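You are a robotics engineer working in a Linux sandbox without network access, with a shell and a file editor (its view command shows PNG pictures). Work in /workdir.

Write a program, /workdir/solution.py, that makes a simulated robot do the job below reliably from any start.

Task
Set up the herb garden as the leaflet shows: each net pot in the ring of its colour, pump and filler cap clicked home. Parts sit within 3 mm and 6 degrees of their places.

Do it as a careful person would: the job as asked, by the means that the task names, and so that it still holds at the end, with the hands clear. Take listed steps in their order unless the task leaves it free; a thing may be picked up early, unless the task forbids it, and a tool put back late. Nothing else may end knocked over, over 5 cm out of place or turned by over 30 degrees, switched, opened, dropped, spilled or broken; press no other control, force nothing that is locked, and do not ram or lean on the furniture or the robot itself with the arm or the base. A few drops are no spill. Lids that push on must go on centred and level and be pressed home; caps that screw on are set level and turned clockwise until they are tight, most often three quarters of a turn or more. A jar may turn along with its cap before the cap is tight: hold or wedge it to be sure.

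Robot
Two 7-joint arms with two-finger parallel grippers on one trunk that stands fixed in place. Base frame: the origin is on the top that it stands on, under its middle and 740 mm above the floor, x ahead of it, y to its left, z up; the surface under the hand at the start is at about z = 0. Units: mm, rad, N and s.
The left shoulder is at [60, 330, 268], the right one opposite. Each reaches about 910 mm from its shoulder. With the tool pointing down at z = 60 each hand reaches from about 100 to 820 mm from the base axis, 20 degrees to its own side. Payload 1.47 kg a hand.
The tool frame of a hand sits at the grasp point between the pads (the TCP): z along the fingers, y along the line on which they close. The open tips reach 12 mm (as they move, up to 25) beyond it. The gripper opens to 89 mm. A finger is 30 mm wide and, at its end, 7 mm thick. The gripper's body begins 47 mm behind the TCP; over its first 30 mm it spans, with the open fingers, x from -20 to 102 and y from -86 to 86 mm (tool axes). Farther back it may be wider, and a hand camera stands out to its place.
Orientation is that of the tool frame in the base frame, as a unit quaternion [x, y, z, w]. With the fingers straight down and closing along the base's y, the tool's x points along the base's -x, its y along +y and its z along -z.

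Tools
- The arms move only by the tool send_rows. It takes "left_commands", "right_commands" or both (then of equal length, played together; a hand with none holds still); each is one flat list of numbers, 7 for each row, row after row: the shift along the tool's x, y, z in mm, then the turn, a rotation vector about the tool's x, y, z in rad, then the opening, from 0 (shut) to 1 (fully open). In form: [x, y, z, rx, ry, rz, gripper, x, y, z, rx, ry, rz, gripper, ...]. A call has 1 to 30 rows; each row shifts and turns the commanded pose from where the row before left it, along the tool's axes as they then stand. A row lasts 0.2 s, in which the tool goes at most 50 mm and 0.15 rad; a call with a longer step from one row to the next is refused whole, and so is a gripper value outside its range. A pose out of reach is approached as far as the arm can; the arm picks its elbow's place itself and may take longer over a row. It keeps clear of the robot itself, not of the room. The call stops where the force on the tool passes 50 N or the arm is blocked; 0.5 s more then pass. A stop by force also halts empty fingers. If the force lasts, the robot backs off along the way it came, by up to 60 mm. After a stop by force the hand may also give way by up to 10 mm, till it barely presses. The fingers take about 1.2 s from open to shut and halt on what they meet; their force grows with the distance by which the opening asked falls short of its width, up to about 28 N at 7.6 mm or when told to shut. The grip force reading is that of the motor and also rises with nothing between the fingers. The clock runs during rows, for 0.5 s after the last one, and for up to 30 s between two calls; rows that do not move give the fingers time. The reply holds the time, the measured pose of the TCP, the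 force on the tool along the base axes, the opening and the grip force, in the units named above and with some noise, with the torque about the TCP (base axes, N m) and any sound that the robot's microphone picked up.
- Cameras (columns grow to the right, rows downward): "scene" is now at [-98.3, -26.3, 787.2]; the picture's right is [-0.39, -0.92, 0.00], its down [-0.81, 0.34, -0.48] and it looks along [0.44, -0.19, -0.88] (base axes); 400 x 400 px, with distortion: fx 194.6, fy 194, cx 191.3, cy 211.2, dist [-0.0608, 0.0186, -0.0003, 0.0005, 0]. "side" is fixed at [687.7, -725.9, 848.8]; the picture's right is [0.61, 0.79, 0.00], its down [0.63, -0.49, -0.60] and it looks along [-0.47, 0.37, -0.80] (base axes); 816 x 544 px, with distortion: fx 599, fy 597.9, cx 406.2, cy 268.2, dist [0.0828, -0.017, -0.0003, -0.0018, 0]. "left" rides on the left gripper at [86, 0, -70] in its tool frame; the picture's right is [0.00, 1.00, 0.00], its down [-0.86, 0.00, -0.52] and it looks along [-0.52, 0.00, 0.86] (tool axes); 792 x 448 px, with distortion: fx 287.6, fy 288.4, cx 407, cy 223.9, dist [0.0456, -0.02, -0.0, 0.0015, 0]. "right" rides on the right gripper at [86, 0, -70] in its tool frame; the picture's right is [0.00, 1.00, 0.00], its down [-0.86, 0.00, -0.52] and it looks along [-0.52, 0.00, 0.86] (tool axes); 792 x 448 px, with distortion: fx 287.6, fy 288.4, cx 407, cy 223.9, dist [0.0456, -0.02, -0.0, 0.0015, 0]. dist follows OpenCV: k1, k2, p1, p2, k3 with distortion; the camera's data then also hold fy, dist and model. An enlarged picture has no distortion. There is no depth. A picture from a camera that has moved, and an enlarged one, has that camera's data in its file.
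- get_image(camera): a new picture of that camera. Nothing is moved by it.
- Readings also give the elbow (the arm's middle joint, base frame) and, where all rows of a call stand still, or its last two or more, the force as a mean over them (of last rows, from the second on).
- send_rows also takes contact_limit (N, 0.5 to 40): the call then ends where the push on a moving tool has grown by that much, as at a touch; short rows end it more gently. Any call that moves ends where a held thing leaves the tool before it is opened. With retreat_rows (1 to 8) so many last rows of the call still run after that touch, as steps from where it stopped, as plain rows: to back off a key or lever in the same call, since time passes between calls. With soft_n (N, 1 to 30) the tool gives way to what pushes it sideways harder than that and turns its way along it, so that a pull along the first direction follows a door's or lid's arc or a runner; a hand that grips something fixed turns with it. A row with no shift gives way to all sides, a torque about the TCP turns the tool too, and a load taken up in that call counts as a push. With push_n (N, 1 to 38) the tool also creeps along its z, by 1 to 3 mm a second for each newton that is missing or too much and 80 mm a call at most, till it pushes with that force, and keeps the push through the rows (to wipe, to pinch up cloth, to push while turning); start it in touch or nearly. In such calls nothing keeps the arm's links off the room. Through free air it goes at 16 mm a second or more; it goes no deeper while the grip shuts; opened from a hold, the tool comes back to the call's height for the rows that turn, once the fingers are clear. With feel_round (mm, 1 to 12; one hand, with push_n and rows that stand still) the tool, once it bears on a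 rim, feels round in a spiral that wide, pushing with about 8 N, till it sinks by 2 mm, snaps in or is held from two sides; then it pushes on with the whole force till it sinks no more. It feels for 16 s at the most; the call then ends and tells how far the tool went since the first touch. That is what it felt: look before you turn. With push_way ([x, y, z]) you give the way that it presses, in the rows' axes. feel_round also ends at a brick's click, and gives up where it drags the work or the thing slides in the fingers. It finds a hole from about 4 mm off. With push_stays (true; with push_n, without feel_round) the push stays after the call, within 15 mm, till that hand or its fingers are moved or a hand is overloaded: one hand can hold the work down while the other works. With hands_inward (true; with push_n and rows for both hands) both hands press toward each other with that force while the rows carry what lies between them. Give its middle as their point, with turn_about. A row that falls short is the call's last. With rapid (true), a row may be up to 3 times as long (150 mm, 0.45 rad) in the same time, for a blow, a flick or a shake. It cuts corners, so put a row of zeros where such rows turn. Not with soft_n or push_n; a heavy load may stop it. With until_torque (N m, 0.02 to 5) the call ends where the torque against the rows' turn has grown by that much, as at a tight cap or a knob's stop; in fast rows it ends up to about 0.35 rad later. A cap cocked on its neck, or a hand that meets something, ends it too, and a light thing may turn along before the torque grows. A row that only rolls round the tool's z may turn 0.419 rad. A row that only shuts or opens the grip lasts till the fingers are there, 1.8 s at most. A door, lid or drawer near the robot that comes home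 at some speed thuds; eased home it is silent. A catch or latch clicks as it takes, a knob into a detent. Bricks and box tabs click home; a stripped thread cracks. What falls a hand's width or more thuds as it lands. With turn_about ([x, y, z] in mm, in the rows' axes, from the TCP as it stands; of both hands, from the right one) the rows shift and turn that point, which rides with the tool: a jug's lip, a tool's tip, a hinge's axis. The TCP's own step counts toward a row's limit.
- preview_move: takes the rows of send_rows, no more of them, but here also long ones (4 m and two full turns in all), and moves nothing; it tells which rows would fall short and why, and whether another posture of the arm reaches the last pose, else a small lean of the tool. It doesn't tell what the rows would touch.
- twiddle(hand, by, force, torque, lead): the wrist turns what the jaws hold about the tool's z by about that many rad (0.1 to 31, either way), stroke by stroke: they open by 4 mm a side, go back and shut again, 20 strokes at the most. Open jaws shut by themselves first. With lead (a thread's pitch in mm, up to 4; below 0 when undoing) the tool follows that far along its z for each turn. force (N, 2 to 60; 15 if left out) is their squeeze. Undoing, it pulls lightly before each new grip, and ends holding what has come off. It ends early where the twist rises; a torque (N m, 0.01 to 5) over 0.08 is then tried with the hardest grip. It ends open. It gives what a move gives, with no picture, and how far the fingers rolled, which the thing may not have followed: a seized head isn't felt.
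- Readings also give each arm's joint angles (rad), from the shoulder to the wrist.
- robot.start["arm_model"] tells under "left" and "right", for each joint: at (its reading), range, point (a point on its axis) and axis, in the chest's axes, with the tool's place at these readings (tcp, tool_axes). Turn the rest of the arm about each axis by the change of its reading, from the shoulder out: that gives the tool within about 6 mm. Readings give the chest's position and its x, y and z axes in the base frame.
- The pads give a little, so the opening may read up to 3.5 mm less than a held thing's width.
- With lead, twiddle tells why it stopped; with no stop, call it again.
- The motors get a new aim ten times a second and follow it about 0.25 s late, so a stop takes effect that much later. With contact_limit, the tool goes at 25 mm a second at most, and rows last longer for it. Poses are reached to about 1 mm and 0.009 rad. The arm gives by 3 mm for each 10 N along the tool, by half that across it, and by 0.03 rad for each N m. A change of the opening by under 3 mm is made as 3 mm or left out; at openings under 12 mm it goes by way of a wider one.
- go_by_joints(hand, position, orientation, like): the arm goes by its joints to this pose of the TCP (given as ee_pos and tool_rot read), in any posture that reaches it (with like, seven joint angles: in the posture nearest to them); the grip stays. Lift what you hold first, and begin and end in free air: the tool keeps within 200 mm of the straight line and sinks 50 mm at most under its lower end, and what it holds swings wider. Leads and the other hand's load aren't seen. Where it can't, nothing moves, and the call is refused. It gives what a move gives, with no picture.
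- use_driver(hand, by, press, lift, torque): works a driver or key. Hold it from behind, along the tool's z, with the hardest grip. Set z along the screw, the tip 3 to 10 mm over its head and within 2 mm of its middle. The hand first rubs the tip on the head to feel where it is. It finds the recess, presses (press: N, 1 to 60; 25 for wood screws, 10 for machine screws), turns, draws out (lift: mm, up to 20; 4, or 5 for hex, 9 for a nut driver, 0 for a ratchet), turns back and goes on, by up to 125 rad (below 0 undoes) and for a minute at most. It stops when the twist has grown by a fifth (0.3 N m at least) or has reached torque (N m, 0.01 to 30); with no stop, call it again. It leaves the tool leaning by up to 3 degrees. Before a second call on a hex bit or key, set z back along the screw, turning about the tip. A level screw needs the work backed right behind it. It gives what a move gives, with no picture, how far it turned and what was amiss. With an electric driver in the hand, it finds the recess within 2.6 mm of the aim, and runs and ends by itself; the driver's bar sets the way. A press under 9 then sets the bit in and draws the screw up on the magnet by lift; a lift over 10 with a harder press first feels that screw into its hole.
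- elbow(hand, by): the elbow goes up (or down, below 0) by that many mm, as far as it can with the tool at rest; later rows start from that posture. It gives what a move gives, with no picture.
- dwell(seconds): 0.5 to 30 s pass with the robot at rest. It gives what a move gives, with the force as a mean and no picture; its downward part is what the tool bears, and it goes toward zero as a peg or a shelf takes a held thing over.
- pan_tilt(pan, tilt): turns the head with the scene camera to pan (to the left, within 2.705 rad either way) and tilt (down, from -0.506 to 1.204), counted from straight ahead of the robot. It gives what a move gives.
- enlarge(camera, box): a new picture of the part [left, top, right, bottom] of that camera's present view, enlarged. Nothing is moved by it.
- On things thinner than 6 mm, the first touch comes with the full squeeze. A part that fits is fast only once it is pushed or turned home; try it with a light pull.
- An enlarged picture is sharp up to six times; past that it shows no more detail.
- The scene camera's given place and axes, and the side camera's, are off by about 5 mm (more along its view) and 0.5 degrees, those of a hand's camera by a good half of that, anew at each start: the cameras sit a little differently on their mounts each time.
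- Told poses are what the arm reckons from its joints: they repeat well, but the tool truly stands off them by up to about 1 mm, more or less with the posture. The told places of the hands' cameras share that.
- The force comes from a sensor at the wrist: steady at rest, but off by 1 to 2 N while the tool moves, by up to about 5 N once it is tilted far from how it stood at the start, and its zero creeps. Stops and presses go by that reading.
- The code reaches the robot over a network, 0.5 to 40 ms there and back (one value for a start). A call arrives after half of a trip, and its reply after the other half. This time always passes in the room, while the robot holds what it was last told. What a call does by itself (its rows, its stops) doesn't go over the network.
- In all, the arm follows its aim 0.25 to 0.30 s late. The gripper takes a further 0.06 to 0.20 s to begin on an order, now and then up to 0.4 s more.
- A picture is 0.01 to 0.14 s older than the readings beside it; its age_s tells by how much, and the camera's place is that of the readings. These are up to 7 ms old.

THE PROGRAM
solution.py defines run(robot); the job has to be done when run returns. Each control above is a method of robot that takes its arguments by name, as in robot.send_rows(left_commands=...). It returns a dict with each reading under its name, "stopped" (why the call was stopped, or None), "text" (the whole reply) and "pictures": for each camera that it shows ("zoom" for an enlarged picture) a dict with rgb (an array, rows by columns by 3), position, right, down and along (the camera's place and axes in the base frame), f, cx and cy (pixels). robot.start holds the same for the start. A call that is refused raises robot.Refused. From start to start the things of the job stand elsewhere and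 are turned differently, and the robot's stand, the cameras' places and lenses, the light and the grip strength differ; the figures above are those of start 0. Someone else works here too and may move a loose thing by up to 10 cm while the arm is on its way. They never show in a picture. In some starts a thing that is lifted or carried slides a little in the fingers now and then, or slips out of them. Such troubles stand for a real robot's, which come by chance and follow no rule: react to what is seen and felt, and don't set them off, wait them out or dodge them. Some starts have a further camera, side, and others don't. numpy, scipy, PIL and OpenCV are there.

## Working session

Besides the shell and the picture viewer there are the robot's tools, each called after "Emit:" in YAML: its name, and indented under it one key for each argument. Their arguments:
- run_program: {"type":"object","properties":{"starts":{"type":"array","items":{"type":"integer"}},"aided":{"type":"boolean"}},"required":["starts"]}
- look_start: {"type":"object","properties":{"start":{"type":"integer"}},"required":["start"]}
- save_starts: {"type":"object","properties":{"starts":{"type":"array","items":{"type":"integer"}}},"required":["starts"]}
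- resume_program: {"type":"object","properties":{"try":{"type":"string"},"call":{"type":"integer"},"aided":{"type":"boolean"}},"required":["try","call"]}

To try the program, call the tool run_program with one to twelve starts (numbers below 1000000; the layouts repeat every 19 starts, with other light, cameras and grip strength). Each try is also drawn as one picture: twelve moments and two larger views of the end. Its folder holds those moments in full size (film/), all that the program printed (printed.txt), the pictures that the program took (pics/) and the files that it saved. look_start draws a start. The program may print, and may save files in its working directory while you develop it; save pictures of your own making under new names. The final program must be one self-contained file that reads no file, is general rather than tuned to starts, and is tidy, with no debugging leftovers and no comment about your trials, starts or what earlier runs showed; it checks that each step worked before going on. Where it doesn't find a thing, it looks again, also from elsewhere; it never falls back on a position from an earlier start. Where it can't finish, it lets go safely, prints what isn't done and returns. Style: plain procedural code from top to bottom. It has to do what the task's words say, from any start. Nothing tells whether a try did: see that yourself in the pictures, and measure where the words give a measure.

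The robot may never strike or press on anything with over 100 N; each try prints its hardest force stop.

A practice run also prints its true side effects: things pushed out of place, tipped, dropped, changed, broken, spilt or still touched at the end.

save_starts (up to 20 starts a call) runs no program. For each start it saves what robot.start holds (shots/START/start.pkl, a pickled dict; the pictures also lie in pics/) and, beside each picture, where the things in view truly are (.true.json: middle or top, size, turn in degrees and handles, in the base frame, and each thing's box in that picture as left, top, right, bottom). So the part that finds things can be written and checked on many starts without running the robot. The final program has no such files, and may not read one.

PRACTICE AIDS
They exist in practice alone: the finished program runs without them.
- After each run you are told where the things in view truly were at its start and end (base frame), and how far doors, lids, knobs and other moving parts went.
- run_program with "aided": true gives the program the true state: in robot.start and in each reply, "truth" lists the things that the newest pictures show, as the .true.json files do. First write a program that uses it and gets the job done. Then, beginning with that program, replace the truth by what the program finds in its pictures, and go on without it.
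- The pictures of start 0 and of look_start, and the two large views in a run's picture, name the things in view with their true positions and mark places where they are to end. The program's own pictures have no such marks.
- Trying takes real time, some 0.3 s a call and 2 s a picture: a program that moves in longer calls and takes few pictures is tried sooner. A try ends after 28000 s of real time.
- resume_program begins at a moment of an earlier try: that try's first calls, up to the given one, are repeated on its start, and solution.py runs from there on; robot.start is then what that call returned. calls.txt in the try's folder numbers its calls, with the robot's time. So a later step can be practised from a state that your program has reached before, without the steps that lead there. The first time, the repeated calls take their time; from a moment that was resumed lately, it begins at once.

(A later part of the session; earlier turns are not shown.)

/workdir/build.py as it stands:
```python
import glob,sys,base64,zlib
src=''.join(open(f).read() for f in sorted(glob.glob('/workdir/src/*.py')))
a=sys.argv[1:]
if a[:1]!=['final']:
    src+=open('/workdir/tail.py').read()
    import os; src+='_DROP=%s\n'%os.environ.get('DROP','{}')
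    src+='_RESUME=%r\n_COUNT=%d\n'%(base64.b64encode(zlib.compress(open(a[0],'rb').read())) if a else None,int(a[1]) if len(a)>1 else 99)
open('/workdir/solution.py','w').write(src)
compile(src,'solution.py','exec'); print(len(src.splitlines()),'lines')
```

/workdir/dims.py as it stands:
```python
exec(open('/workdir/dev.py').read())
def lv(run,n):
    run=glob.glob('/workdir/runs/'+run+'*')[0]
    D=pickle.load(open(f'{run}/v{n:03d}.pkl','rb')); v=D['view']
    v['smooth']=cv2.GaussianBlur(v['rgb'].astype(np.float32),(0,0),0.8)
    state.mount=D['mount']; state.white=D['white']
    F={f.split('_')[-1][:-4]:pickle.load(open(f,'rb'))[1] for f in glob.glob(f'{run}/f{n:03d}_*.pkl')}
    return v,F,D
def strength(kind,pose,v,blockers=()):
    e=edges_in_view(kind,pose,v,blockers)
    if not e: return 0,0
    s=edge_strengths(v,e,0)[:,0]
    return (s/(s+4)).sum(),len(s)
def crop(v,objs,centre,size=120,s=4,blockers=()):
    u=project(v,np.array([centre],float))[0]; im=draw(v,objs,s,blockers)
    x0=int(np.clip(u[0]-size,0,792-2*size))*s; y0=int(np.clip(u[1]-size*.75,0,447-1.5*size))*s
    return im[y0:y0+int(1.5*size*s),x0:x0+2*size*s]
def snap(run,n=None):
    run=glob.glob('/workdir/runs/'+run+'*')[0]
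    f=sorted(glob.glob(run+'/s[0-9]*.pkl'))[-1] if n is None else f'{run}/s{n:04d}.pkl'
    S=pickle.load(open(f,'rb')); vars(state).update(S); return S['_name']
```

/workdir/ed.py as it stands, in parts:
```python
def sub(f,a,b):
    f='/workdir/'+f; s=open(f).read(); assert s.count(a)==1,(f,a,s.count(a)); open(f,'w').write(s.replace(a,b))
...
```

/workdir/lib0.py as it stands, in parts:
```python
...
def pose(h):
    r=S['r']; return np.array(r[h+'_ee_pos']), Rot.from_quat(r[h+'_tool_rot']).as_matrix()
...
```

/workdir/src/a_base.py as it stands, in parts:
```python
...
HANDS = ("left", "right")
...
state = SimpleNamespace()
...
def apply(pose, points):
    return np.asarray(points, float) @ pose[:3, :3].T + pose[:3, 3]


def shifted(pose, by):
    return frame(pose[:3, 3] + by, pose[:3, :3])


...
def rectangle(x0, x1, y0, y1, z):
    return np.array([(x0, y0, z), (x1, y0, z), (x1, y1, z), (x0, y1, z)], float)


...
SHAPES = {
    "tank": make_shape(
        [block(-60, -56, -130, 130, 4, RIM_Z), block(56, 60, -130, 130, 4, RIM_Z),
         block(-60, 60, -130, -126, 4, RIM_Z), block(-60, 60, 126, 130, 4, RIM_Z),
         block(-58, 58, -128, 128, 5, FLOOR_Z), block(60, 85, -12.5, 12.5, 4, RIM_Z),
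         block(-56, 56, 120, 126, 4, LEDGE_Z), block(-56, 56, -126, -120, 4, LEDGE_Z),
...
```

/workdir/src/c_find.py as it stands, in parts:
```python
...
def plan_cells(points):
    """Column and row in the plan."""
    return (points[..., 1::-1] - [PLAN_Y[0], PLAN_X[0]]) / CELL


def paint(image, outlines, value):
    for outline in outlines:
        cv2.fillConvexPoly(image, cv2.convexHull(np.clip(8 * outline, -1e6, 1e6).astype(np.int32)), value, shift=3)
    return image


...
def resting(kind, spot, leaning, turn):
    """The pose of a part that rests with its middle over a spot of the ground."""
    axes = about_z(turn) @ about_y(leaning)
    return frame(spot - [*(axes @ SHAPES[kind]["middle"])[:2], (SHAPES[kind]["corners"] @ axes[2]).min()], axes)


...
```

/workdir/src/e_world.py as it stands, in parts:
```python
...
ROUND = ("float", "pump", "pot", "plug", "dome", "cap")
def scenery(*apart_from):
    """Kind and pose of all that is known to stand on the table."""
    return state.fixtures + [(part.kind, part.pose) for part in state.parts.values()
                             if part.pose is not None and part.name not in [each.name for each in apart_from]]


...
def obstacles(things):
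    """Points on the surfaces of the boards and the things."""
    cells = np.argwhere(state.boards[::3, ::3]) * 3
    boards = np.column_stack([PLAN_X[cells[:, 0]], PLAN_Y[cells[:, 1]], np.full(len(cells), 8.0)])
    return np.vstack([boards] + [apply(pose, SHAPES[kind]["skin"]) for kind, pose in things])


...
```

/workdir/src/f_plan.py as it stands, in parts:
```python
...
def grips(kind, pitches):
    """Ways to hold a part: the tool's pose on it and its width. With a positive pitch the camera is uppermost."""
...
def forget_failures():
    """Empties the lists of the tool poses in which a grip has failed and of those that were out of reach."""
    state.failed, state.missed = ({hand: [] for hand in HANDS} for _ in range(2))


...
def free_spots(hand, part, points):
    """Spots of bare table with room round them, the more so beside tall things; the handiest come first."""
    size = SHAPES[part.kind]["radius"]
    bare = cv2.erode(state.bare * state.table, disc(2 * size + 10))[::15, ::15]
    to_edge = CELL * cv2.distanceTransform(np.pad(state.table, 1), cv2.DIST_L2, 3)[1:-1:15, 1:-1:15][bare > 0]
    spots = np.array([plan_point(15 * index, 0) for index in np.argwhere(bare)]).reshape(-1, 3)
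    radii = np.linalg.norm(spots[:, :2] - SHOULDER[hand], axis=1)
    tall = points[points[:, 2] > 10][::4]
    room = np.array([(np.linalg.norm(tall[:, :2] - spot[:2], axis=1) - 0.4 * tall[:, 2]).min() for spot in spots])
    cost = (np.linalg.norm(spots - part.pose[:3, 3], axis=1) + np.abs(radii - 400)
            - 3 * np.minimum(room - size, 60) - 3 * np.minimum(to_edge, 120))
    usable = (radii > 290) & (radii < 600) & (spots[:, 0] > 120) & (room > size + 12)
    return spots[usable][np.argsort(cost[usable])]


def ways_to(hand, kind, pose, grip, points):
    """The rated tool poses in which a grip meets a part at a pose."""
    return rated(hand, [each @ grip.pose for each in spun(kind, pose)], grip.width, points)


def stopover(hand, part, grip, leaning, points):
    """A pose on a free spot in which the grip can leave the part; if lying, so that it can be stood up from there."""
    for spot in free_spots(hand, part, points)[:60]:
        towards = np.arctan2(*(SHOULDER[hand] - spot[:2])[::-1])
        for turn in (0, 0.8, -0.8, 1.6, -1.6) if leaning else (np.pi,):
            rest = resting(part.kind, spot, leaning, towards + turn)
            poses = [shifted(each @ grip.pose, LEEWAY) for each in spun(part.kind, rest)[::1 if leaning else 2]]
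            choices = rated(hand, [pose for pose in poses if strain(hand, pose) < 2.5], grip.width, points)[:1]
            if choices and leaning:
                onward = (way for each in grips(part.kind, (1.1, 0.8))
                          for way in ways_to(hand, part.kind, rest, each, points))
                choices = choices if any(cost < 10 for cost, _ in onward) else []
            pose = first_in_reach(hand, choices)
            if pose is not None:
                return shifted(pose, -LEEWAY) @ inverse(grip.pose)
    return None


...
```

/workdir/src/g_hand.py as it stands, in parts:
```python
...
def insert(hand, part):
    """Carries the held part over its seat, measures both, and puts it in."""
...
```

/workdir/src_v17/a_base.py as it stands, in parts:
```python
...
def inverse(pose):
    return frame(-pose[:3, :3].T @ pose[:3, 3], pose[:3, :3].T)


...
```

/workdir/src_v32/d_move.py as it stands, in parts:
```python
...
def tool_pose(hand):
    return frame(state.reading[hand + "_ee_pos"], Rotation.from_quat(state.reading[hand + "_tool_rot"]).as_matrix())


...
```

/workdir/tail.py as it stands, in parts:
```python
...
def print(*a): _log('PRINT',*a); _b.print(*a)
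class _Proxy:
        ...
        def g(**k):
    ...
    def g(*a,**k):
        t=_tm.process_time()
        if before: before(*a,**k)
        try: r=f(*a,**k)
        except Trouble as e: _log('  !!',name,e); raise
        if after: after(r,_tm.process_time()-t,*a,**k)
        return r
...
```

```bash
cd /workdir && grep -n "RESTS\b\|FALLS" -A3 src/c_find.py | head -60; grep -n "def resting" -A10 src/*.py; cat > t46.py <<'E'
exec(open('dims.py').read())
in_reach=lambda *a,**k:True
make_room=lambda h:None
def load(run,n=None):
    snap(run,n); forget_failures(); lf=[p for k,p in state.fixtures if k=='leaflet'][0]
    paint(state.table,[plan_cells(apply(lf,rectangle(20,400,-225,225,0)))],0)
print(SHAPES['lamp']['radius'])
for p in (0,.25,-.25,.45,-.45,.8,-.8,1,-1,2.1,-2.1,2.35,-2.35,2.6,-2.6):
    print(p,[(g.pose[:3,3].round(0).tolist(),g.pose[:3,2].round(1).tolist(),g.pose[:3,0].round(1).tolist()) for g in grips('lamp',(p,2.2)) if abs(g.pose[2,2]+np.cos(p))<1e-3][:8].__len__())
for R in sorted(glob.glob('runs/039*'))[:7]:
    load(R[5:]); p=state.parts['lamp']
    if p.pose is None or p.done: continue
    pts=obstacles(scenery(p))
    print(R,[len(free_spots(h,p,pts)) for h in HANDS])
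E
python t46.py
```

```text
24:RESTS = {"float": (0, 1.57), "pump": (0, 1.57), "pot": (0, 1.38, np.pi), "plug": (0, 1.455, np.pi),
25-         "dome": (0, 1.57, np.pi), "cap": (0, 1.57, np.pi), "lamp": (0, -0.35), "post": (1.57, 1.25, 0.9)}
26-# Further leanings of parts that have fallen.
27:FALLS = {"lamp": (-1.57, -2.8, np.pi, 2.8), "post": ()}
28:ROUND_FALLS = (0.4, 0.8, 1.15, 1.95, 2.35, 2.75)
29-# The parts without a colour of their own are found by their level edges. For each way of resting, the usual one
30-# first: the height of the foot above the ground and of those edges above the foot, the turns to try (degrees), the
31-# number of guesses, and by how much each may be turned.
src/c_find.py:163:def resting(kind, spot, leaning, turn):
src/c_find.py-164-    """The pose of a part that rests with its middle over a spot of the ground."""
src/c_find.py-165-    axes = about_z(turn) @ about_y(leaning)
src/c_find.py-166-    return frame(spot - [*(axes @ SHAPES[kind]["middle"])[:2], (SHAPES[kind]["corners"] @ axes[2]).min()], axes)
src/c_find.py-167-
src/c_find.py-168-
src/c_find.py-169-def silhouette_match(kind, pose, views, plans, index, z, reach):
src/c_find.py-170-    """Shifts a pose, by up to reach cells, to where its silhouettes cover most of the colour; gives score and pose."""
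src/c_find.py-171-    half = int(np.ptp(SHAPES[kind]["corners"], axis=0).max() / 2 / CELL) + 14
src/c_find.py-172-    size, total = 2 * (half + reach) + 1, 0
src/c_find.py-173-    for view, plan in zip(views, plans):
119.67581209250264
0 8
0.25 6
-0.25 6
0.45 6
-0.45 6
0.8 4
-0.8 4
1 4
-1 4
2.1 5
-2.1 5
2.35 6
-2.35 6
2.6 6
-2.6 6
runs/039_start38 [0, 0]
runs/039_start39 [0, 0]
runs/039_start40 [0, 0]
runs/039_start41 [0, 0]
runs/039_start42 [0, 0]
runs/039_start43 [0, 0]
runs/039_start44 [0, 0]
```

```bash
cd /workdir && grep -n "^def \|^[A-Z_]* *=" src/b_fit.py src/c_find.py | head -70; grep -n "def plan_cells" -A22 src/c_find.py; grep -n "def map_table" -A32 src/c_find.py
```

```text
src/b_fit.py:5:def camera_pose(picture):
src/b_fit.py:10:def make_view(hand, picture):
src/b_fit.py:24:def camera(view):
src/b_fit.py:28:def project(view, points):
src/b_fit.py:33:def in_sight(view, points, blockers=()):
src/b_fit.py:45:def in_the_way(kind, pose, views, things):
src/b_fit.py:53:def edges_in_view(kind, pose, view, blockers=()):
src/b_fit.py:76:def edge_strengths(view, edges, count, step=1.0):
src/b_fit.py:88:def edge_offsets(view, edges, count):
src/b_fit.py:101:def doubt(shift, turn, shift_axes=np.eye(3), turn_axes=np.eye(3)):
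src/b_fit.py:106:def middle(kind, pose):
src/b_fit.py:110:def nudged(kind, pose, twist):
src/b_fit.py:116:def twist_rates(edges, about):
src/b_fit.py:120:def rough_fit(kind, pose, views, spread, blockers=()):
src/b_fit.py:144:def edge_weights(edges, offset, sure, count):
src/b_fit.py:150:def fit(kind, guess, views, spread, blockers=(), rough=1):
src/b_fit.py:170:def edge_support(kind, pose, views, blockers=()):
src/b_fit.py:184:def calibrate(hand, tank, views):
src/c_find.py:5:CELL = 2.0
src/c_find.py:9:COLOURS = {
src/c_find.py:24:RESTS = {"float": (0, 1.57), "pump": (0, 1.57), "pot": (0, 1.38, np.pi), "plug": (0, 1.455, np.pi),
src/c_find.py:27:FALLS = {"lamp": (-1.57, -2.8, np.pi, 2.8), "post": ()}
src/c_find.py:28:ROUND_FALLS = (0.4, 0.8, 1.15, 1.95, 2.35, 2.75)
src/c_find.py:32:OUTLINES = {"deck": [(16, 5, range(-180, 180, 4), 2, (0.005, 0.005, 0.03)),
src/c_find.py:38:def plan_point(index, z):
src/c_find.py:42:def plan_cells(points):
src/c_find.py:47:def paint(image, outlines, value):
src/c_find.py:53:def outlines_in(view, kind, pose):
src/c_find.py:57:def from_above(view, image, z):
src/c_find.py:69:def peaks(scores, least, apart, most):
src/c_find.py:78:def colours_at(views, points, blockers):
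src/c_find.py:86:def white_point(views, tank):
src/c_find.py:94:def disc(diameter):
src/c_find.py:98:def map_table(views, tank):
src/c_find.py:115:def colour_mask(view, colour):
src/c_find.py:123:def colour_plans(views, colour, z, blockers):
src/c_find.py:138:def colour_share(kind, colour, pose, views, blockers):
src/c_find.py:149:def nozzle_match(pose, views, blockers):
src/c_find.py:163:def resting(kind, spot, leaning, turn):
src/c_find.py:169:def silhouette_match(kind, pose, views, plans, index, z, reach):
src/c_find.py:184:def colour_guesses(kind, colour, views, ground, leanings, area, blockers):
src/c_find.py:207:def opposite_ends(matches):
src/c_find.py:213:def outline_guesses(kind, views, rest, z, turns, area, most):
42:def plan_cells(points):
43-    """Column and row in the plan."""
44-    return (points[..., 1::-1] - [PLAN_Y[0], PLAN_X[0]]) / CELL
45-
46-
47-def paint(image, outlines, value):
48-    for outline in outlines:
49-        cv2.fillConvexPoly(image, cv2.convexHull(np.clip(8 * outline, -1e6, 1e6).astype(np.int32)), value, shift=3)
50-    return image
51-
52-
53-def outlines_in(view, kind, pose):
54-    return [project(view, apply(pose, solid)) for solid in SHAPES[kind]["solids"]]
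55-
56-
57-def from_above(view, image, z):
58-    """An image of the view redrawn on the level plane at height z, and the mask of what it covers."""
59-    lens = np.array([[view["f"], 0, view["centre"][0]], [0, view["f"], view["centre"][1]], [0, 0, 1]])
60-    to_pixels = lens @ inverse(camera(view))[:3] @ [[0, CELL, PLAN_X[0]], [CELL, 0, PLAN_Y[0]], [0, 0, z], [0, 0, 1]]
61-    free = paint(np.ones(image.shape[:2], np.float32), [project(view, box) for box in view["fingers"]], 0)
62-    flags = cv2.INTER_LINEAR | cv2.WARP_INVERSE_MAP
63-    drawn, covered = (cv2.warpPerspective(each, to_pixels, (len(PLAN_Y), len(PLAN_X)), flags=flags)
64-                      for each in (image, free))
98:def map_table(views, tank):
99-    """Makes masks of the plan: where the table is, where it is bare and where boards lie on it."""
100-    around = apply(tank, grid([-80, 110, 130, 150], np.arange(-120, 121, 10)))
101-    votes = seen = 0
102-    for hand in HANDS:
103-        own = [view for view in views if view["hand"] == hand]
104-        colour = np.median(unit(colours_at(own, around, [("tank", tank)])), 0)
105-        for view in own:
106-            alike = np.linalg.norm(unit(view["smooth"]) - colour, axis=2) < 0.06
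107-            drawn, covered = from_above(view, alike.astype(np.float32), 0)
108-            votes, seen = votes + drawn * covered, seen + covered
109-    state.bare = cv2.morphologyEx((votes > 0.6 * seen).astype(np.uint8), cv2.MORPH_OPEN, disc(30))
110-    table = paint(state.bare.copy(), [np.argwhere(state.bare)[:, ::-1]], 1)
111-    state.table = cv2.erode(table, disc(40), borderValue=0)
112-    state.boards = cv2.morphologyEx(table - state.bare, cv2.MORPH_OPEN, disc(90))
113-
114-
115-def colour_mask(view, colour):
116-    if "hsv" not in view:
117-        balanced = view["smooth"] / state.white[view["hand"]] / 255
118-        hue, saturation, value = cv2.split(cv2.cvtColor(balanced, cv2.COLOR_RGB2HSV))
119-        view["hsv"] = cv2.merge([(hue + 30) % 360 - 30, saturation, value])
120-    return np.any([cv2.inRange(view["hsv"], limits[::2], limits[1::2]) for limits in COLOURS[colour]], 0)
121-
122-
123-def colour_plans(views, colour, z, blockers):
124-    """For each view, a plan that is positive where the colour is, negative where it is not and 0 where unknown."""
125-    plans = []
126-    for view in views:
127-        image = np.where(colour_mask(view, colour), 1, -0.7).astype(np.float32)
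128-        for kind, pose in blockers:
129-            if in_sight(view, apply(pose, SHAPES[kind]["points"][::10])).any():
130-                paint(image, outlines_in(view, kind, pose), 0)
```

```bash
cd /workdir && python - <<'E'
from ed import sub
import inspect, ed
print(inspect.getsource(ed))
E
python - <<'E'
import re
p='/workdir/src/f_plan.py'; s=open(p).read()
s=s.replace('''    size = SHAPES[part.kind]["radius"]
    bare =''','''    size = 50 if part.kind in ("deck", "lamp") else SHAPES[part.kind]["radius"]
    bare =''')
s=s.replace('''def ways_to(hand''','''def stands_free(kind, pose, points):
    """Whether a part at a pose would be wholly on the table and clear of the points."""
    corners, local = SHAPES[kind]["corners"], apply(inverse(pose), points)
    footprint = paint(0 * state.table, [plan_cells(apply(pose, corners))], 1)
    touching = ((local > corners.min(0) - 8) & (local < corners.max(0) + 8)).all(1)
    return (footprint <= state.table).all() and not touching.any()


def ways_to(hand''')
s=s.replace('''            rest = resting(part.kind, spot, leaning, towards + turn)
''','''            rest = resting(part.kind, spot, leaning, towards + turn)
            if part.kind not in ROUND and not stands_free(part.kind, rest, points):
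                continue
''')
open(p,'w').write(s)
E
cd /workdir && python build.py && python t46.py | tail -7 && timeout 500 python t45.py
```

```text
def sub(f,a,b):
    f='/workdir/'+f; s=open(f).read(); assert s.count(a)==1,(f,a,s.count(a)); open(f,'w').write(s.replace(a,b))
def repl(f,name,new):
    """replace top-level def name with new text"""
    import re
    f='/workdir/'+f; s=open(f).read(); a=s.index('def '+name+'(')
    m=re.search(r'\n\n\n(?=\S)',s[a:]); b=a+m.start()+1 if m else len(s)
    open(f,'w').write(s[:a]+new.lstrip('\n')+s[b:])

1958 lines
runs/039_start38 [18, 17]
runs/039_start39 [5, 13]
runs/039_start40 [26, 17]
runs/039_start41 [15, 17]
runs/039_start42 [19, 6]
runs/039_start43 [31, 17]
runs/039_start44 [22, 11]
pot r tilt0.4 cam-0.3 -> [523.0, -263.0, 14.0] lean 1.38 3s | r tilt0.3 cam-0.3 -> [540.0, -280.0, 0.0] lean 0.00 1s | r tilt0.0 cam+0.0 -> seat 2s
lamp l tilt0.4 cam-0.4 -> [526.0, 599.0, 76.0] lean 1.57 1s | l tilt0.6 cam-0.5 -> [491.0, 607.0, 40.0] lean 0.35 0s | l tilt0.4 cam-0.3 -> seat 0s
039_start38 [340.0, 141.0, 8.0] lean 3.14 -3.1 NONE
039_start38 [400.0, 129.0, 8.0] lean 3.14 -0.4 r tilt0.5 cam-0.5 -> [141.0, -656.0, 76.0] lean 1.57 1s | r tilt1.3 cam+1.0 -> seat 0s
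039_start39 [457.0, 540.0, 8.0] lean 3.14 1.0 l tilt0.5 cam-0.5 -> [545.0, 608.0, 76.0] lean 1.57 0s | l tilt0.6 cam-0.5 -> [505.0, 597.0, 40.0] lean 0.35 0s | l tilt0.3 cam+0.3 -> seat 1s
039_start39 [468.0, 499.0, 8.0] lean 3.14 -0.4 l tilt0.5 cam-0.5 -> [545.0, 608.0, 76.0] lean 1.57 0s | l tilt0.6 cam-0.5 -> [505.0, 597.0, 40.0] lean 0.35 0s | l tilt0.3 cam+0.3 -> seat 1s
039_start40 [412.0, 495.0, 8.0] lean 3.14 2.0 NONE
039_start40 [397.0, 480.0, 8.0] lean 3.14 2.7 NONE
039_start41 [393.0, 552.0, 8.0] lean 3.14 -1.2 NONE
039_start41 [354.0, 598.0, 8.0] lean 3.14 2.6 l tilt0.5 cam-0.5 -> [296.0, 699.0, 76.0] lean 1.57 0s | l tilt1.1 cam+0.9 -> seat 0s
039_start42 [352.0, 248.0, 8.0] lean 3.14 -2.8 r tilt0.5 cam-0.5 -> [588.0, -543.0, 76.0] lean 1.57 1s | r tilt0.6 cam-0.5 -> [548.0, -483.0, 40.0] lean 0.35 0s | r tilt0.3 cam-0.3 -> seat 0s
039_start42 [412.0, 267.0, 8.0] lean 3.14 0.3 NONE
039_start43 [353.0, 458.0, 8.0] lean 3.14 -1.6 l tilt0.5 cam-0.5 -> [528.0, 585.0, 76.0] lean 1.57 1s | l tilt0.6 cam-0.5 -> [490.0, 578.0, 40.0] lean 0.35 0s | l tilt0.3 cam-0.3 -> seat 0s
039_start43 [324.0, 482.0, 8.0] lean 3.14 -2.9 NONE
039_start44 [442.0, 259.0, 8.0] lean 3.14 2.1 l tilt0.5 cam-0.5 -> [460.0, 426.0, 76.0] lean 1.57 1s | l tilt1.1 cam+0.9 -> seat 0s
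039_start44 [463.0, 201.0, 8.0] lean 3.14 -1.4 l tilt0.5 cam-0.5 -> [552.0, 395.0, 76.0] lean 1.57 1s | l tilt1.1 cam+0.9 -> seat 0s
```

```bash
cd /workdir && cat tail.py build.py; grep -n "s0647\|^64[0-9]\|^65[0-9]" runs/042_start48/calls.txt | cut -c1-150 | head -20; ls runs/042_start48/s*.pkl | tail -8; tail -30 runs/042_start48/log.txt | cut -c1-170
```

```text
# ---------------------------------------------------------------- development tail
import pickle as _pk, time as _tm, os as _os, traceback as _tb, builtins as _b
_LOG=open('log.txt','w'); _D=SimpleNamespace(calls=0,n=0,depth=0)
def _P(p): return 'None' if p is None else f"{p[:3,3].round(1).tolist()} yaw {np.degrees(heading(p)):.1f} lean {np.degrees(lean(p)):.1f}"
def _log(*a): _b.print(f"[{_D.calls} {state.reading['time_s']:.0f}s]",*a,file=_LOG,flush=True)
def print(*a): _log('PRINT',*a); _b.print(*a)
class _Proxy:
    def __init__(s,r): s._r=r; s.start=r.start; s.Refused=r.Refused
    def __getattr__(s,n):
        f=getattr(s._r,n)
        def g(**k):
            _D.calls+=1; r=f(**k)
            if n=='enlarge': _D.truth=r.get('truth')
            if n=='send_rows':
                h='left' if 'left_commands' in k else 'right'; o={a:b for a,b in k.items() if 'commands' not in a and a!='push_way'}
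                t=r['text']; extra=[l for l in t.split('\n') if not re.match(r'(time_s|left_|right_|chest|head)',l)]
                if 'push_n' in o or r['stopped'] and o.get('contact_limit')==5 or r['stopped'] and 'as was asked' not in t or 'heard' in t or 'short' in t or 'leant' in t:
                    _log('   rows',o,'pos',r[h+'_ee_pos'],'F',r[h+'_force'],'w',r[h+'_gripper_width'],'|',' '.join(extra)[:330])
            if n=='go_by_joints': _log('   UNTWIST',k['hand'],r[k['hand']+'_joint angles'],r['text'][-100:].replace('\n',' ') if r['stopped'] else '')
            if n=='preview_move' and 'fall short' in r['text']: _log('   preview',r['text'][r['text'].find('fall short'):][:130])
            return r
        return g
def _wrap(name,after=None,before=None):
    f=globals()[name]
    def g(*a,**k):
        t=_tm.process_time()
        if before: before(*a,**k)
        try: r=f(*a,**k)
        except Trouble as e: _log('  !!',name,e); raise
        if after: after(r,_tm.process_time()-t,*a,**k)
        return r
    globals()[name]=g
def _saveview(v,t,hand,points=None):
    _D.n+=1; v['id']=_D.n; _D.view=v; _D.over=v['rgb'].copy()
    _pk.dump(dict(view={k:x for k,x in v.items() if k not in('smooth','hsv')},mount=state.mount,white=getattr(state,'white',None),truth=getattr(_D,'truth',None),scenery=scenery(),width=jaw_width(hand),held=state.held and (state.held.part.kind,state.held.pose)),open(f'v{_D.n:03d}.pkl','wb'))
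_wrap('take_view',_saveview)
def _T(kind,pose):
    T=getattr(_D,'truth',None)
    if isinstance(T,dict): T=T.get('things')
    T=[t for t in T or [] if t['name'].endswith(kind)]
    if not T: return ''
    m=middle(kind,pose); t=min(T,key=lambda t:np.linalg.norm(m-t['centre']))
    return f"| err {(m-t['centre']).round(1).tolist()} true z {t['foot_top_z']} tilt {t['tilt']}"
def _over(kind,pose,v,blockers):
    e=edges_in_view(kind,pose,v,blockers)
    for u in (e['pixels'] if e else []): cv2.circle(_D.over,(int(u[0]*8),int(u[1]*8)),6,(255,0,255),-1,cv2.LINE_AA,3)
    cv2.imwrite(f"o{v['id']:03d}.jpg",_D.over[...,::-1])
    _pk.dump((kind,pose),open(f"f{v['id']:03d}_{kind}.pkl",'wb'))
def _merit(r,t,part,pose,views,blockers):
    if len(views)==1 and views[0] is _D.view:
        v=views[0]; _over(part.kind,pose,v,blockers)
        _log(f"   v{v['id']} {part.name} e{edge_support(part.kind,pose,views,blockers):.2f} m{r:.2f}",_P(pose),_T(part.kind,pose) if v is _D.view else '')
_wrap('merit',_merit)
_wrap('search',lambda r,t,part,*a,**k:_log(' search',part.name,_P(part.pose),f'{t:.1f}s'))
_wrap('calibrate',lambda r,t,h,tank,views:_log(' calibrate',h,len(views),state.mount[h][:3,3].round(1),(rotvec(state.mount[h])*1000).round(1),_P(r)))
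_wrap('plan_move',lambda r,t,part,goal,**k:_log(' plan',part.name,_P(part.pose),'->',*([r.hand,'w',r.grip.width,'pitch %.2f'%np.arctan2(r.grip.pose[2,0],-r.grip.pose[2,2]),'polar',polar(r.hand,r.pick).round(2).tolist(),'rest',_P(r.rest)] if r else ['NONE']),f'{t:.1f}s'))
_wrap('set_jaws',lambda r,t,h,w:state.reading[h+'_grip_force']>3 and _log(f'   jaws {w:.1f} ->',jaw_width(h),state.reading[h+'_grip_force']))
def _mh0(view): _D.h0=state.held.pose
def _mh(r,t,view):
    k=state.held.part.kind; p=state.held.part.pose; _over(k,p,view,()); _log(f"   v{view['id']} in hand e{edge_support(k,p,[view]):.2f} d",(middle(k,state.held.pose)-middle(k,_D.h0)).round(1),(rotvec(state.held.pose@inverse(_D.h0))*1000).round(),_T(k,p))
_wrap('measure_held',_mh,_mh0)
def _lu0(h,part): _D.l0=goal_of(part)@inverse(state.held.pose)
_wrap('line_up',lambda r,t,h,part:_log(f"   v{_D.n} line_up",(apply(goal_of(part)@inverse(state.held.pose)@inverse(_D.l0),goal_of(part)[:3,3])-goal_of(part)[:3,3]).round(2)),_lu0)
_wrap('lower',lambda r,t,h,p,*a:_log('   lower',*a,'off',(tool_pose(h)[:3,3]-p[:3,3]).round(2),'F',state.reading[h+'_force'],'' if state.reading['stopped'] else 'NOSTOP'))
_wrap('seated',lambda r,t,v,part:_log('  seated',part.name,r,(middle(part.kind,inverse(goal_of(part))@part.pose)-SHAPES[part.kind]['middle']).round(1),'lean %.1f'%np.degrees(lean(part.pose))))
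_wrap('check_closely',lambda r,t,h,part:_log('   at',h,tool_pose(h)[:3,3].round(1),'F',state.reading[h+'_force'],'j',state.reading[h+'_joint angles']))
_wrap('travel',lambda r,t,h,g:abs(state.reading[h+'_joint angles'][2])>0.8 and _log('   joints',h,polar(h,g).round(1).tolist()[:4],state.reading[h+'_joint angles']))
_wrap('find_tank',lambda r,t,v:_log(' search tank',_P(r),f'{t:.1f}s'))
def _snap(part):
    _log('== install',part.name+'?'*bool(part.done))
    _pk.dump({k:v for k,v in vars(state).items() if k not in('robot','reading')}|{'_name':part.name,'_n':_D.n,'_calls':_D.calls,'_lens':{h:{k:(v if k!='rgb' else v.shape) for k,v in state.robot.start['pictures'][h].items()} for h in HANDS}},open(f"s{_D.calls:04d}.pkl",'wb'))
_wrap('install',None,_snap)
_install=install
def install(part):
    _D.depth+=1
    try: _install(part)
    except Hopeless as e:
        if _D.depth>1 or not _DROP or part.kind=='deck': raise
        print('HOPELESS',e); part.pose=None
        if state.held: free_the_hand()
    finally: _D.depth-=1
_run=run
def run(robot):
    robot=_Proxy(robot)
    try:
        if not _RESUME: return _run(robot)
        import base64,zlib
        S=_pk.loads(zlib.decompress(base64.b64decode(_RESUME))); name=S.pop('_name'); _D.n=S.pop('_n'); _D.calls=S.pop('_calls'); lens=S.pop('_lens')
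        rd=dict(robot.start); robot.start=dict(rd,pictures={h:dict(l,rgb=np.zeros(l['rgb'],np.uint8)) for h,l in lens.items()})
        forget_failures(); state.snapped=False; state.way_back={h:[] for h in HANDS}; vars(state).update(S); state.robot,state.reading=robot,rd
        for p in state.parts.values(): vars(p).update({**dict(last_pose=None,base=None,done=False,clicked=False),**vars(p)})
        steps=list_steps(); k=[p.name for p in steps].index(name); k=[i for i,p in enumerate(steps) if p.name==name][-1] if state.parts[name].done else k
        for part in steps[k:k+_COUNT]:
            install(part)
    except Exception:
        _log(_tb.format_exc()); _b.print(_tb.format_exc()[-200:])
_follow=follow
def follow(hand,poses):
    h=state.held; key=h and next((k for k in _DROP if h.part.name.startswith(k) and _DROP[k]),None)
    if key and h.hand==hand and len(poses)>6:
        fr=_DROP[key].pop(0); fr=np.random.default_rng().uniform(0.02,0.98) if fr=='r' else fr; _log('  INJECT fraction',round(fr,2)); k=int(fr*(len(poses)-3))+1
        keep=state.opening[hand]; steps=[inverse(a)@b for a,b in zip([state.aim[hand],*poses],poses[:k+2])][-30:]
        if k+2>30: play(hand,poses[:k+2-30])
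        rows=[[*s[:3,3],*rotvec(s),keep if i<len(steps)-3 else (h.width+14)/FULL_WIDTH] for i,s in enumerate(steps)]
        state.reading=state.robot.send_rows(**{hand+'_commands':[float(x) for r in rows for x in r]})
        state.reading=state.robot.send_rows(**{hand+'_commands':[0,0,0,0,0,0,keep]}); state.aim[hand]=tool_pose(hand)
        _log('  INJECT',h.part.name,state.reading[hand+'_ee_pos'])
        raise Trouble(f"the {h.part.name} was dropped")
    return _follow(hand,poses)
import glob,sys,base64,zlib
src=''.join(open(f).read() for f in sorted(glob.glob('/workdir/src/*.py')))
a=sys.argv[1:]
if a[:1]!=['final']:
    src+=open('/workdir/tail.py').read()
    import os; src+='_DROP=%s\n'%os.environ.get('DROP','{}')
    src+='_RESUME=%r\n_COUNT=%d\n'%(base64.b64encode(zlib.compress(open(a[0],'rb').read())) if a else None,int(a[1]) if len(a)>1 else 99)
open('/workdir/solution.py','w').write(src)
compile(src,'solution.py','exec'); print(len(src.splitlines()),'lines')
640:640 882.6 s send_rows
641:641 882.6 s enlarge
642:642 883.1 s preview_move
643:643 884.2 s send_rows
644:644 884.3 s enlarge
645:645 884.7 s preview_move
646:646 885.9 s send_rows
647:647 885.9 s enlarge
648:648 887.0 s preview_move
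649:649 887.0 s preview_move
650:650 887.3 s preview_move
651:651 892.6 s send_rows
652:652 892.7 s enlarge
653:653 892.8 s preview_move
654:654 894.8 s send_rows
655:655 894.8 s enlarge
656:656 894.9 s preview_move
657:657 897.2 s send_rows
658:658 897.3 s enlarge
659:659 897.4 s preview_move
runs/042_start48/s0559.pkl
runs/042_start48/s0583.pkl
runs/042_start48/s0609.pkl
runs/042_start48/s0635.pkl
runs/042_start48/s0638.pkl
runs/042_start48/s0641.pkl
runs/042_start48/s0644.pkl
runs/042_start48/s0647.pkl
[723 972s]    joints right [442.0, 0.7, 380.0, -0.7] [-0.946, -1.056, 0.944, 1.925, 0.843, 1.587, -0.023]
[730 977s]  search lamp [678.8, 276.5, 32.0] yaw -3.7 lean 10.2 12.0s
[734 990s]    rows {} pos [653.0, 273.0, 231.9] F [0.5, 0.7, -0.5] w 14.7 | left joints allow a turn about the tool's z of: [2.094, -4.538] stops so far: 1, the hardest a
[734 996s]   !! travel the left hand did not arrive (stopped in row 24 (left hand): the force on the tool passed its limit at 55 N (the readings are from after the stop);
[740 1002s]    rows {} pos [654.3, 277.9, 229.0] F [0.5, 0.3, 0.3] w 14.7 | left joints allow a turn about the tool's z of: [4.014, -2.443] stops so far: 2, the hardest a
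[740 1007s]   !! travel the left hand did not arrive (stopped in row 19 (left hand): the force on the tool passed its limit at 51 N (the readings are from after the stop)
[740 1007s]    v136 lamp e0.29 m0.00 [698.6, 156.0, 31.6] yaw -0.2 lean 3.6 | err [248.2, -385.5, -23.2] true z [0.0, 68.0] tilt 158
[740 1007s]    v136 lamp e0.40 m0.00 [704.7, 148.9, 44.1] yaw 0.2 lean 17.6 | err [249.0, -391.4, 1.1] true z [0.0, 68.0] tilt 158
[740 1007s]    v136 lamp e0.42 m1.41 [590.8, 148.2, 51.1] yaw -179.7 lean 16.8 | err [195.6, -394.4, -10.2] true z [0.0, 68.0] tilt 158
[740 1007s]    v136 lamp e0.12 m0.00 [574.9, 165.3, 50.3] yaw -179.4 lean 17.0 | err [179.9, -378.0, -10.8] true z [0.0, 68.0] tilt 158
[740 1007s]    v136 lamp e0.43 m1.04 [709.1, 222.6, 59.6] yaw 0.2 lean 17.1 | err [253.4, -318.5, 16.6] true z [0.0, 68.0] tilt 158
[740 1007s]    v136 lamp e0.45 m1.20 [601.9, 230.5, 88.8] yaw -179.7 lean 16.9 | err [206.7, -312.3, 27.5] true z [0.0, 68.0] tilt 158
[740 1007s]    v136 lamp e0.27 m0.00 [704.6, 164.1, 72.1] yaw -0.0 lean 6.1 | err [255.2, -377.7, 15.9] true z [0.0, 68.0] tilt 158
[740 1007s]    v136 lamp e0.44 m1.34 [602.0, 154.6, 87.9] yaw -179.8 lean 17.3 | err [206.7, -386.0, 26.5] true z [0.0, 68.0] tilt 158
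[740 1007s]    v136 lamp e0.42 m0.00 [716.7, 239.7, 84.8] yaw 0.2 lean 16.9 | err [261.0, -302.9, 41.8] true z [0.0, 68.0] tilt 158
[740 1007s]    v136 lamp e0.32 m0.00 [718.9, 232.3, 97.7] yaw 0.5 lean 1.6 | err [267.7, -310.3, 44.1] true z [0.0, 68.0] tilt 158
[740 1007s]    v136 lamp e0.34 m0.00 [605.5, 235.4, 100.4] yaw -179.8 lean 17.5 | err [209.9, -306.5, 38.8] true z [0.0, 68.0] tilt 158
[740 1007s]    v136 lamp e0.44 m1.18 [607.0, 234.7, 105.4] yaw -179.7 lean 17.0 | err [211.8, -308.0, 44.1] true z [0.0, 68.0] tilt 158
[740 1007s]  search lamp [590.8, 148.2, 51.1] yaw -179.7 lean 16.8 1.3s
[740 1007s]  plan lamp [590.8, 148.2, 51.1] yaw -179.7 lean 16.8 -> NONE 0.1s
[740 1007s]  plan lamp [590.8, 148.2, 51.1] yaw -179.7 lean 16.8 -> NONE 0.1s
[740 1007s] PRINT no hand can get at the lamp
[750 1019s]  search lamp None 10.9s
[781 1056s]    joints right [442.0, 0.7, 380.0, -0.7] [-1.052, -1.173, 0.906, 1.906, 0.953, 1.7, -0.093]
[788 1061s]  search lamp None 15.5s
[792 1081s]    joints left [480.8, 0.8, 330.0, -0.8] [0.099, -0.127, -0.878, 1.868, 0.005, 1.25, -0.784]
[818 1101s]    joints right [367.7, 0.4, 330.0, -0.4] [-1.004, -1.044, 0.852, 2.18, 0.768, 1.611, -0.319]
[828 1108s]  search lamp None 17.4s
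[828 1108s] PRINT the lamp is not to be seen
[830 1126s] PRINT Not done: lamp
```

```bash
cd /workdir && grep -h " post e" runs/042*/log.txt | cut -c1-150 | head -30; grep -n "dome 4 is not" -B12 -A6 runs/042_start41/log.txt | cut -c1-170
```

```text
[42 40s]    v12 post e0.43 m1.43 [530.0, -679.5, 7.4] yaw -42.7 lean 0.4 | err [122.3, -1065.5, -0.6] true z [8.0, 178.0] tilt 0
[42 40s]    v12 post e0.36 m0.00 [411.4, -738.3, 9.1] yaw -40.9 lean 0.4 | err [3.9, -1124.4, 1.1] true z [8.0, 178.0] tilt 0
[42 40s]    v12 post e0.44 m1.44 [470.7, -742.4, 9.9] yaw -38.5 lean 0.2 | err [63.9, -1128.5, 1.9] true z [8.0, 178.0] tilt 0
[563 789s]    v92 post e0.93 m1.93 [407.4, 386.0, 8.4] yaw -172.1 lean 0.0 | err [0.5, 0.0, 0.4] true z [8.0, 178.0] tilt 0
[580 808s]    v95 post e0.79 m1.79 [331.5, 169.8, 19.9] yaw -0.1 lean 0.9 | err [1.2, -0.3, -0.2] true z [20.0, 190.0] tilt 0
[580 808s]    v95 post e0.69 m1.69 [336.9, 170.1, 19.8] yaw 179.8 lean 2.8 | err [3.8, -0.2, -0.3] true z [20.0, 190.0] tilt 0
[606 836s]    v101 post e0.89 m1.89 [329.9, 170.0, 19.8] yaw -0.1 lean 0.3 | err [0.5, -0.1, -0.2] true z [20.0, 190.0] tilt 0
[613 844s]    v102 post e0.84 m1.84 [329.8, 170.0, 19.2] yaw 0.1 lean 0.3 | err [1.4, 0.2, -0.8] true z [20.0, 190.0] tilt 1
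[42 39s]    v12 post e0.39 m0.00 [479.2, -667.6, 7.9] yaw -47.2 lean 0.2 | err [59.8, -785.6, -0.1] true z [8.0, 178.0] tilt 0
[42 39s]    v12 post e0.39 m0.00 [532.7, -668.8, 7.7] yaw -47.3 lean 0.2 | err [114.0, -786.7, -0.3] true z [8.0, 178.0] tilt 0
[42 39s]    v12 post e0.38 m0.00 [452.9, -766.1, 12.8] yaw -45.9 lean 0.2 | err [34.0, -884.4, 4.8] true z [8.0, 178.0] tilt 0
[42 39s]    v12 post e0.38 m0.00 [510.0, -767.3, 11.9] yaw -39.5 lean 0.2 | err [90.8, -885.5, 3.9] true z [8.0, 178.0] tilt 0
[42 39s]    v12 post e0.45 m1.45 [458.7, -699.9, 10.0] yaw -42.8 lean 0.2 | err [39.5, -817.9, 2.0] true z [8.0, 178.0] tilt 0
[42 39s]    v12 post e0.41 m0.00 [486.3, -733.3, 6.0] yaw -38.6 lean 0.1 | err [67.2, -851.2, -2.0] true z [8.0, 178.0] tilt 0
[500 676s]    v85 post e0.93 m1.93 [419.0, 118.0, 8.6] yaw -101.3 lean 0.1 | err [0.2, 0.1, 0.6] true z [8.0, 178.0] tilt 0
[517 696s]    v88 post e0.85 m1.85 [380.4, -80.5, 20.0] yaw 0.0 lean 0.3 | err [-0.1, -0.4, 0.0] true z [20.0, 190.0] tilt 0
[517 696s]    v88 post e0.69 m1.69 [385.8, -80.2, 19.8] yaw 179.8 lean 2.3 | err [2.4, -0.3, -0.3] true z [20.0, 190.0] tilt 0
[550 740s]    v94 post e0.75 m1.75 [378.2, -79.6, 20.2] yaw 0.1 lean 0.5 | err [-1.2, 0.0, 0.2] true z [20.0, 190.0] tilt 0
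[557 748s]    v95 post e0.89 m1.89 [379.7, -79.5, 19.9] yaw 0.2 lean 0.8 | err [-0.5, 0.4, -0.1] true z [20.0, 190.0] tilt 1
[42 40s]    v12 post e0.40 m0.00 [461.0, -669.9, 5.1] yaw -40.2 lean 0.1 | err [45.9, -1030.7, -2.9] true z [8.0, 178.0] tilt 0
[42 40s]    v12 post e0.32 m0.00 [410.8, -734.2, 10.4] yaw -41.0 lean 0.2 | err [-4.2, -1095.4, 2.4] true z [8.0, 178.0] tilt 0
[42 40s]    v12 post e0.47 m1.47 [589.8, -673.6, 6.0] yaw -46.1 lean 0.1 | err [174.6, -1034.7, -2.0] true z [8.0, 178.0] tilt 0
[42 40s]    v12 post e0.31 m0.00 [441.0, -707.3, 12.2] yaw -43.6 lean 0.4 | err [26.4, -1068.6, 4.2] true z [8.0, 178.0] tilt 0
[591 788s]    v97 post e0.94 m1.94 [415.5, 360.9, 8.7] yaw -177.9 lean 0.1 | err [0.7, -0.0, 0.7] true z [8.0, 178.0] tilt 0
[608 807s]    v100 post e0.85 m1.85 [330.3, 170.2, 19.7] yaw 0.4 lean 0.4 | err [0.7, 0.3, -0.3] true z [20.0, 190.0] tilt 0
[608 807s]    v100 post e0.86 m1.86 [330.0, 170.3, 20.5] yaw -179.7 lean 0.2 | err [0.8, 0.3, 0.5] true z [20.0, 190.0] tilt 0
[633 830s]    v106 post e0.80 m1.80 [329.0, 170.4, 19.8] yaw 0.2 lean 0.1 | err [0.1, 0.4, -0.2] true z [20.0, 190.0] tilt 0
[640 838s]    v107 post e0.89 m1.89 [329.7, 169.9, 19.8] yaw 0.1 lean 0.4 | err [1.1, -0.1, -0.2] true z [20.0, 190.0] tilt 1
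[42 40s]    v12 post e0.46 m1.46 [463.0, -736.9, 8.8] yaw -43.8 lean 0.3 | err [84.5, -1126.0, 0.8] true z [8.0, 178.0] tilt 0
[42 40s]    v12 post e0.36 m0.00 [438.2, -708.1, 11.6] yaw -43.9 lean 0.4 | err [59.6, -1097.6, 3.6] true z [8.0, 178.0] tilt 0
293-[483 636s]    v77 tank e0.76 m1.76 [256.9, 169.8, -0.3] yaw 0.1 lean 0.0 
294-[483 636s]    v77 deck e0.72 m1.72 [257.2, 170.8, 55.9] yaw 0.0 lean 0.0 | err [-0.8, -0.2, -0.8] true z [56.0, 79.0] tilt 0
295-[487 642s]    lower off [ 0.28 -0.6   0.52] F [0.3, 0.2, 1.4] 
296-[490 645s]    v78 tank e0.86 m1.86 [257.0, 169.8, -0.4] yaw 0.1 lean 0.0 
297-[490 645s]    v78 deck e0.77 m1.77 [257.4, 170.9, 55.8] yaw -0.0 lean 0.0 | err [-0.6, -0.1, -1.0] true z [56.0, 79.0] tilt 0
298-[490 645s]    v78 dome 3 e0.59 m1.59 [275.6, 142.0, 60.6] yaw -0.0 lean 0.1 | err [-0.5, 0.0, -0.4] true z [61.0, 97.0] tilt 0
299-[490 645s]    v78 dome 3 e0.61 m1.61 [275.1, 143.2, 59.9] yaw 113.8 lean 2.0 | err [-0.7, 0.6, -1.1] true z [61.0, 97.0] tilt 0
300-[490 645s]   seated dome 3 True [ 0.3 -0.3 -0.1] lean 0.1
301-[490 645s] == install dome 4
302-[494 650s]  plan dome 4 [423.4, -261.1, 8.0] yaw 0.0 lean 0.0 -> right w 50 pitch 0.00 polar [369.88, 0.19, 44.02, 0.1, 0.0, 0.0] rest None 1.1s
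303-[497 654s]    v79 dome 4 e0.16 m0.00 [426.2, -256.7, 7.9] yaw -163.6 lean 6.5 | err [25.9, -52.7, -0.2] true z [8.0, 44.0] tilt 0
304-[497 654s]    at right [ 422.5 -261.   112.3] F [0.6, -0.6, -0.4] j [-0.042, -0.15, 0.234, 2.567, 0.047, 0.724, -0.138]
305:[497 654s] PRINT the dome 4 is not where it was
306-[506 662s]    v82 dome 4 e0.23 m0.00 [233.6, -156.2, 36.3] yaw 0.0 lean 4.1 | err [-163.7, 35.9, 28.2] true z [8.0, 44.0] tilt 0
307-[506 662s]    v82 dome 4 e0.18 m0.00 [222.9, -173.2, 48.2] yaw 61.9 lean 43.1 | err [-163.7, 26.7, 35.4] true z [8.0, 44.0] tilt 0
308-[506 662s]    v82 dome 4 e0.22 m0.00 [238.5, -167.0, 40.2] yaw 120.1 lean 16.5 | err [-160.3, 29.3, 31.4] true z [8.0, 44.0] tilt 0
309-[506 662s]    v82 dome 4 e0.60 m1.60 [234.4, -155.4, 48.0] yaw 180.0 lean 51.6 | err [-175.7, 36.5, 33.2] true z [8.0, 44.0] tilt 0
310-[506 662s]    v82 dome 4 e0.21 m0.00 [226.4, -173.3, 47.6] yaw 96.3 lean 54.6 | err [-164.6, 32.5, 32.0] true z [8.0, 44.0] tilt 0
311-[506 662s]    v82 dome 4 e0.20 m0.00 [247.9, -157.0, 52.1] yaw 122.9 lean 73.5 | err [-163.4, 42.9, 31.2] true z [8.0, 44.0] tilt 0
```

```bash
cd /workdir && awk -F'[][ ]' '$2>=647 && $2<=670' runs/042_start48/log.txt | grep -v " lamp e0" | cut -c1-190 | head -30
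```

```text
[647 886s]    v112 tank e0.80 m1.80 [257.6, 169.8, -0.3] yaw 0.1 lean 0.0 
[647 886s]    v112 deck e0.65 m1.65 [258.4, 169.4, 56.0] yaw 0.1 lean 0.0 | err [1.4, -0.6, -0.7] true z [56.0, 79.0] tilt 0
[647 886s]    v112 dome 4 e0.58 m1.58 [276.1, 87.1, 60.8] yaw 0.1 lean 1.6 | err [0.2, 0.6, -0.2] true z [61.0, 97.0] tilt 0
[647 886s]    v112 dome 4 e0.57 m1.57 [278.7, 85.9, 61.9] yaw -0.6 lean 3.6 | err [1.6, -0.1, 0.8] true z [61.0, 97.0] tilt 0
[647 886s]   seated dome 4 True [ 0.   1.  -0.3] lean 1.6
[647 886s] == install lamp
[649 886s]  plan lamp [438.0, 544.2, 45.0] yaw -17.8 lean 4.1 -> left w 24.6 pitch 0.00 polar [424.51, 0.54, 56.71, -0.85, -0.02, 0.07] rest None 0.5s
[652 893s]    at left [426.9 553.6 125.7] F [-0.2, 0.8, -0.9] j [0.131, 0.079, -0.693, 2.271, 0.089, 0.885, -0.935]
[652 893s] PRINT the lamp is not where it was
[661 900s]  search lamp [438.6, 552.6, 47.4] yaw -13.2 lean 16.1 7.9s
[663 912s]    joints left [415.0, 0.6, 202.4, -1.0] [0.298, -0.23, -0.826, 2.283, -0.199, 1.023, -0.836]
[670 916s]  search lamp [438.8, 552.8, 48.3] yaw -12.9 lean 16.4 3.8s
```

```bash
cd /workdir && awk -F'[][ ]' '$2>=652 && $2<=712' runs/042_start48/log.txt | grep -v " lamp e0.[0-4]" | cut -c1-200 | head -40
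```

```text
[652 893s]    at left [426.9 553.6 125.7] F [-0.2, 0.8, -0.9] j [0.131, 0.079, -0.693, 2.271, 0.089, 0.885, -0.935]
[652 893s] PRINT the lamp is not where it was
[661 900s]  search lamp [438.6, 552.6, 47.4] yaw -13.2 lean 16.1 7.9s
[663 912s]    joints left [415.0, 0.6, 202.4, -1.0] [0.298, -0.23, -0.826, 2.283, -0.199, 1.023, -0.836]
[670 916s]  search lamp [438.8, 552.8, 48.3] yaw -12.9 lean 16.4 3.8s
[672 916s]  plan lamp [438.8, 552.8, 48.3] yaw -12.9 lean 16.4 -> left w 24.6 pitch 0.00 polar [429.76, 0.56, 58.12, -0.8, -0.24, 0.16] rest None 0.5s
[675 924s]    v120 lamp e0.73 m1.50 [438.0, 553.6, 49.2] yaw -12.6 lean 16.7 | err [0.7, -0.0, 0.1] true z [-23.0, 80.0] tilt 16
[675 924s]    at left [423.3 579.7 125.4] F [-0.2, 0.8, -0.7] j [-0.028, 0.234, -0.707, 2.107, 0.408, 1.1, -1.206]
[678 929s]    jaws 14.6 -> 24.8 26.0
[682 931s]    rows {} pos [429.0, 531.0, 235.7] F [-0.2, 0.8, -1.1] w 14.7 | left joints allow a turn about the tool's z of: [2.094, -3.84] heard: thud stopped in row 6 (left hand): the held thing lef
[682 933s]   !! travel the lamp has slipped out
[682 933s] PRINT the lamp has slipped out
[692 941s]  search lamp None 5.9s
```

```bash
cd /workdir && cat > patch48.py <<'E'
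exec(open('dims.py').read())
S=pickle.load(open('runs/042_start48/s0647.pkl','rb'))
vars(state).update(S)
lf=[p for k,p in state.fixtures if k=='leaflet'][0]
paint(S['table'],[plan_cells(apply(lf,rectangle(20,400,-225,225,0)))],0)
p=S['parts']['lamp']; p.colour="white, cream and green"; p.last_pose=shifted(p.pose,[0,-10,150]); p.pose=None
S['_calls']=682; S['opening']['left']=14.6/88.8
pickle.dump(S,open('/tmp/s48.pkl','wb'))
E
python patch48.py && python - <<'E'
import sys; sys.path.insert(0,'/workdir')
from ed import sub
sub('tail.py',"state.robot,state.reading=robot,rd\n","state.robot,state.reading=robot,rd; state.aim={h:tool_pose(h) for h in HANDS}\n")
E
python build.py /tmp/s48.pkl; sed -n 680,686p runs/042_start48/calls.txt
```

```text
1958 lines
680 930.9 s preview_move
681 931.3 s preview_move
682 933.0 s send_rows
683 934.4 s send_rows
684 934.5 s preview_move
685 936.0 s send_rows
686 936.1 s enlarge
```

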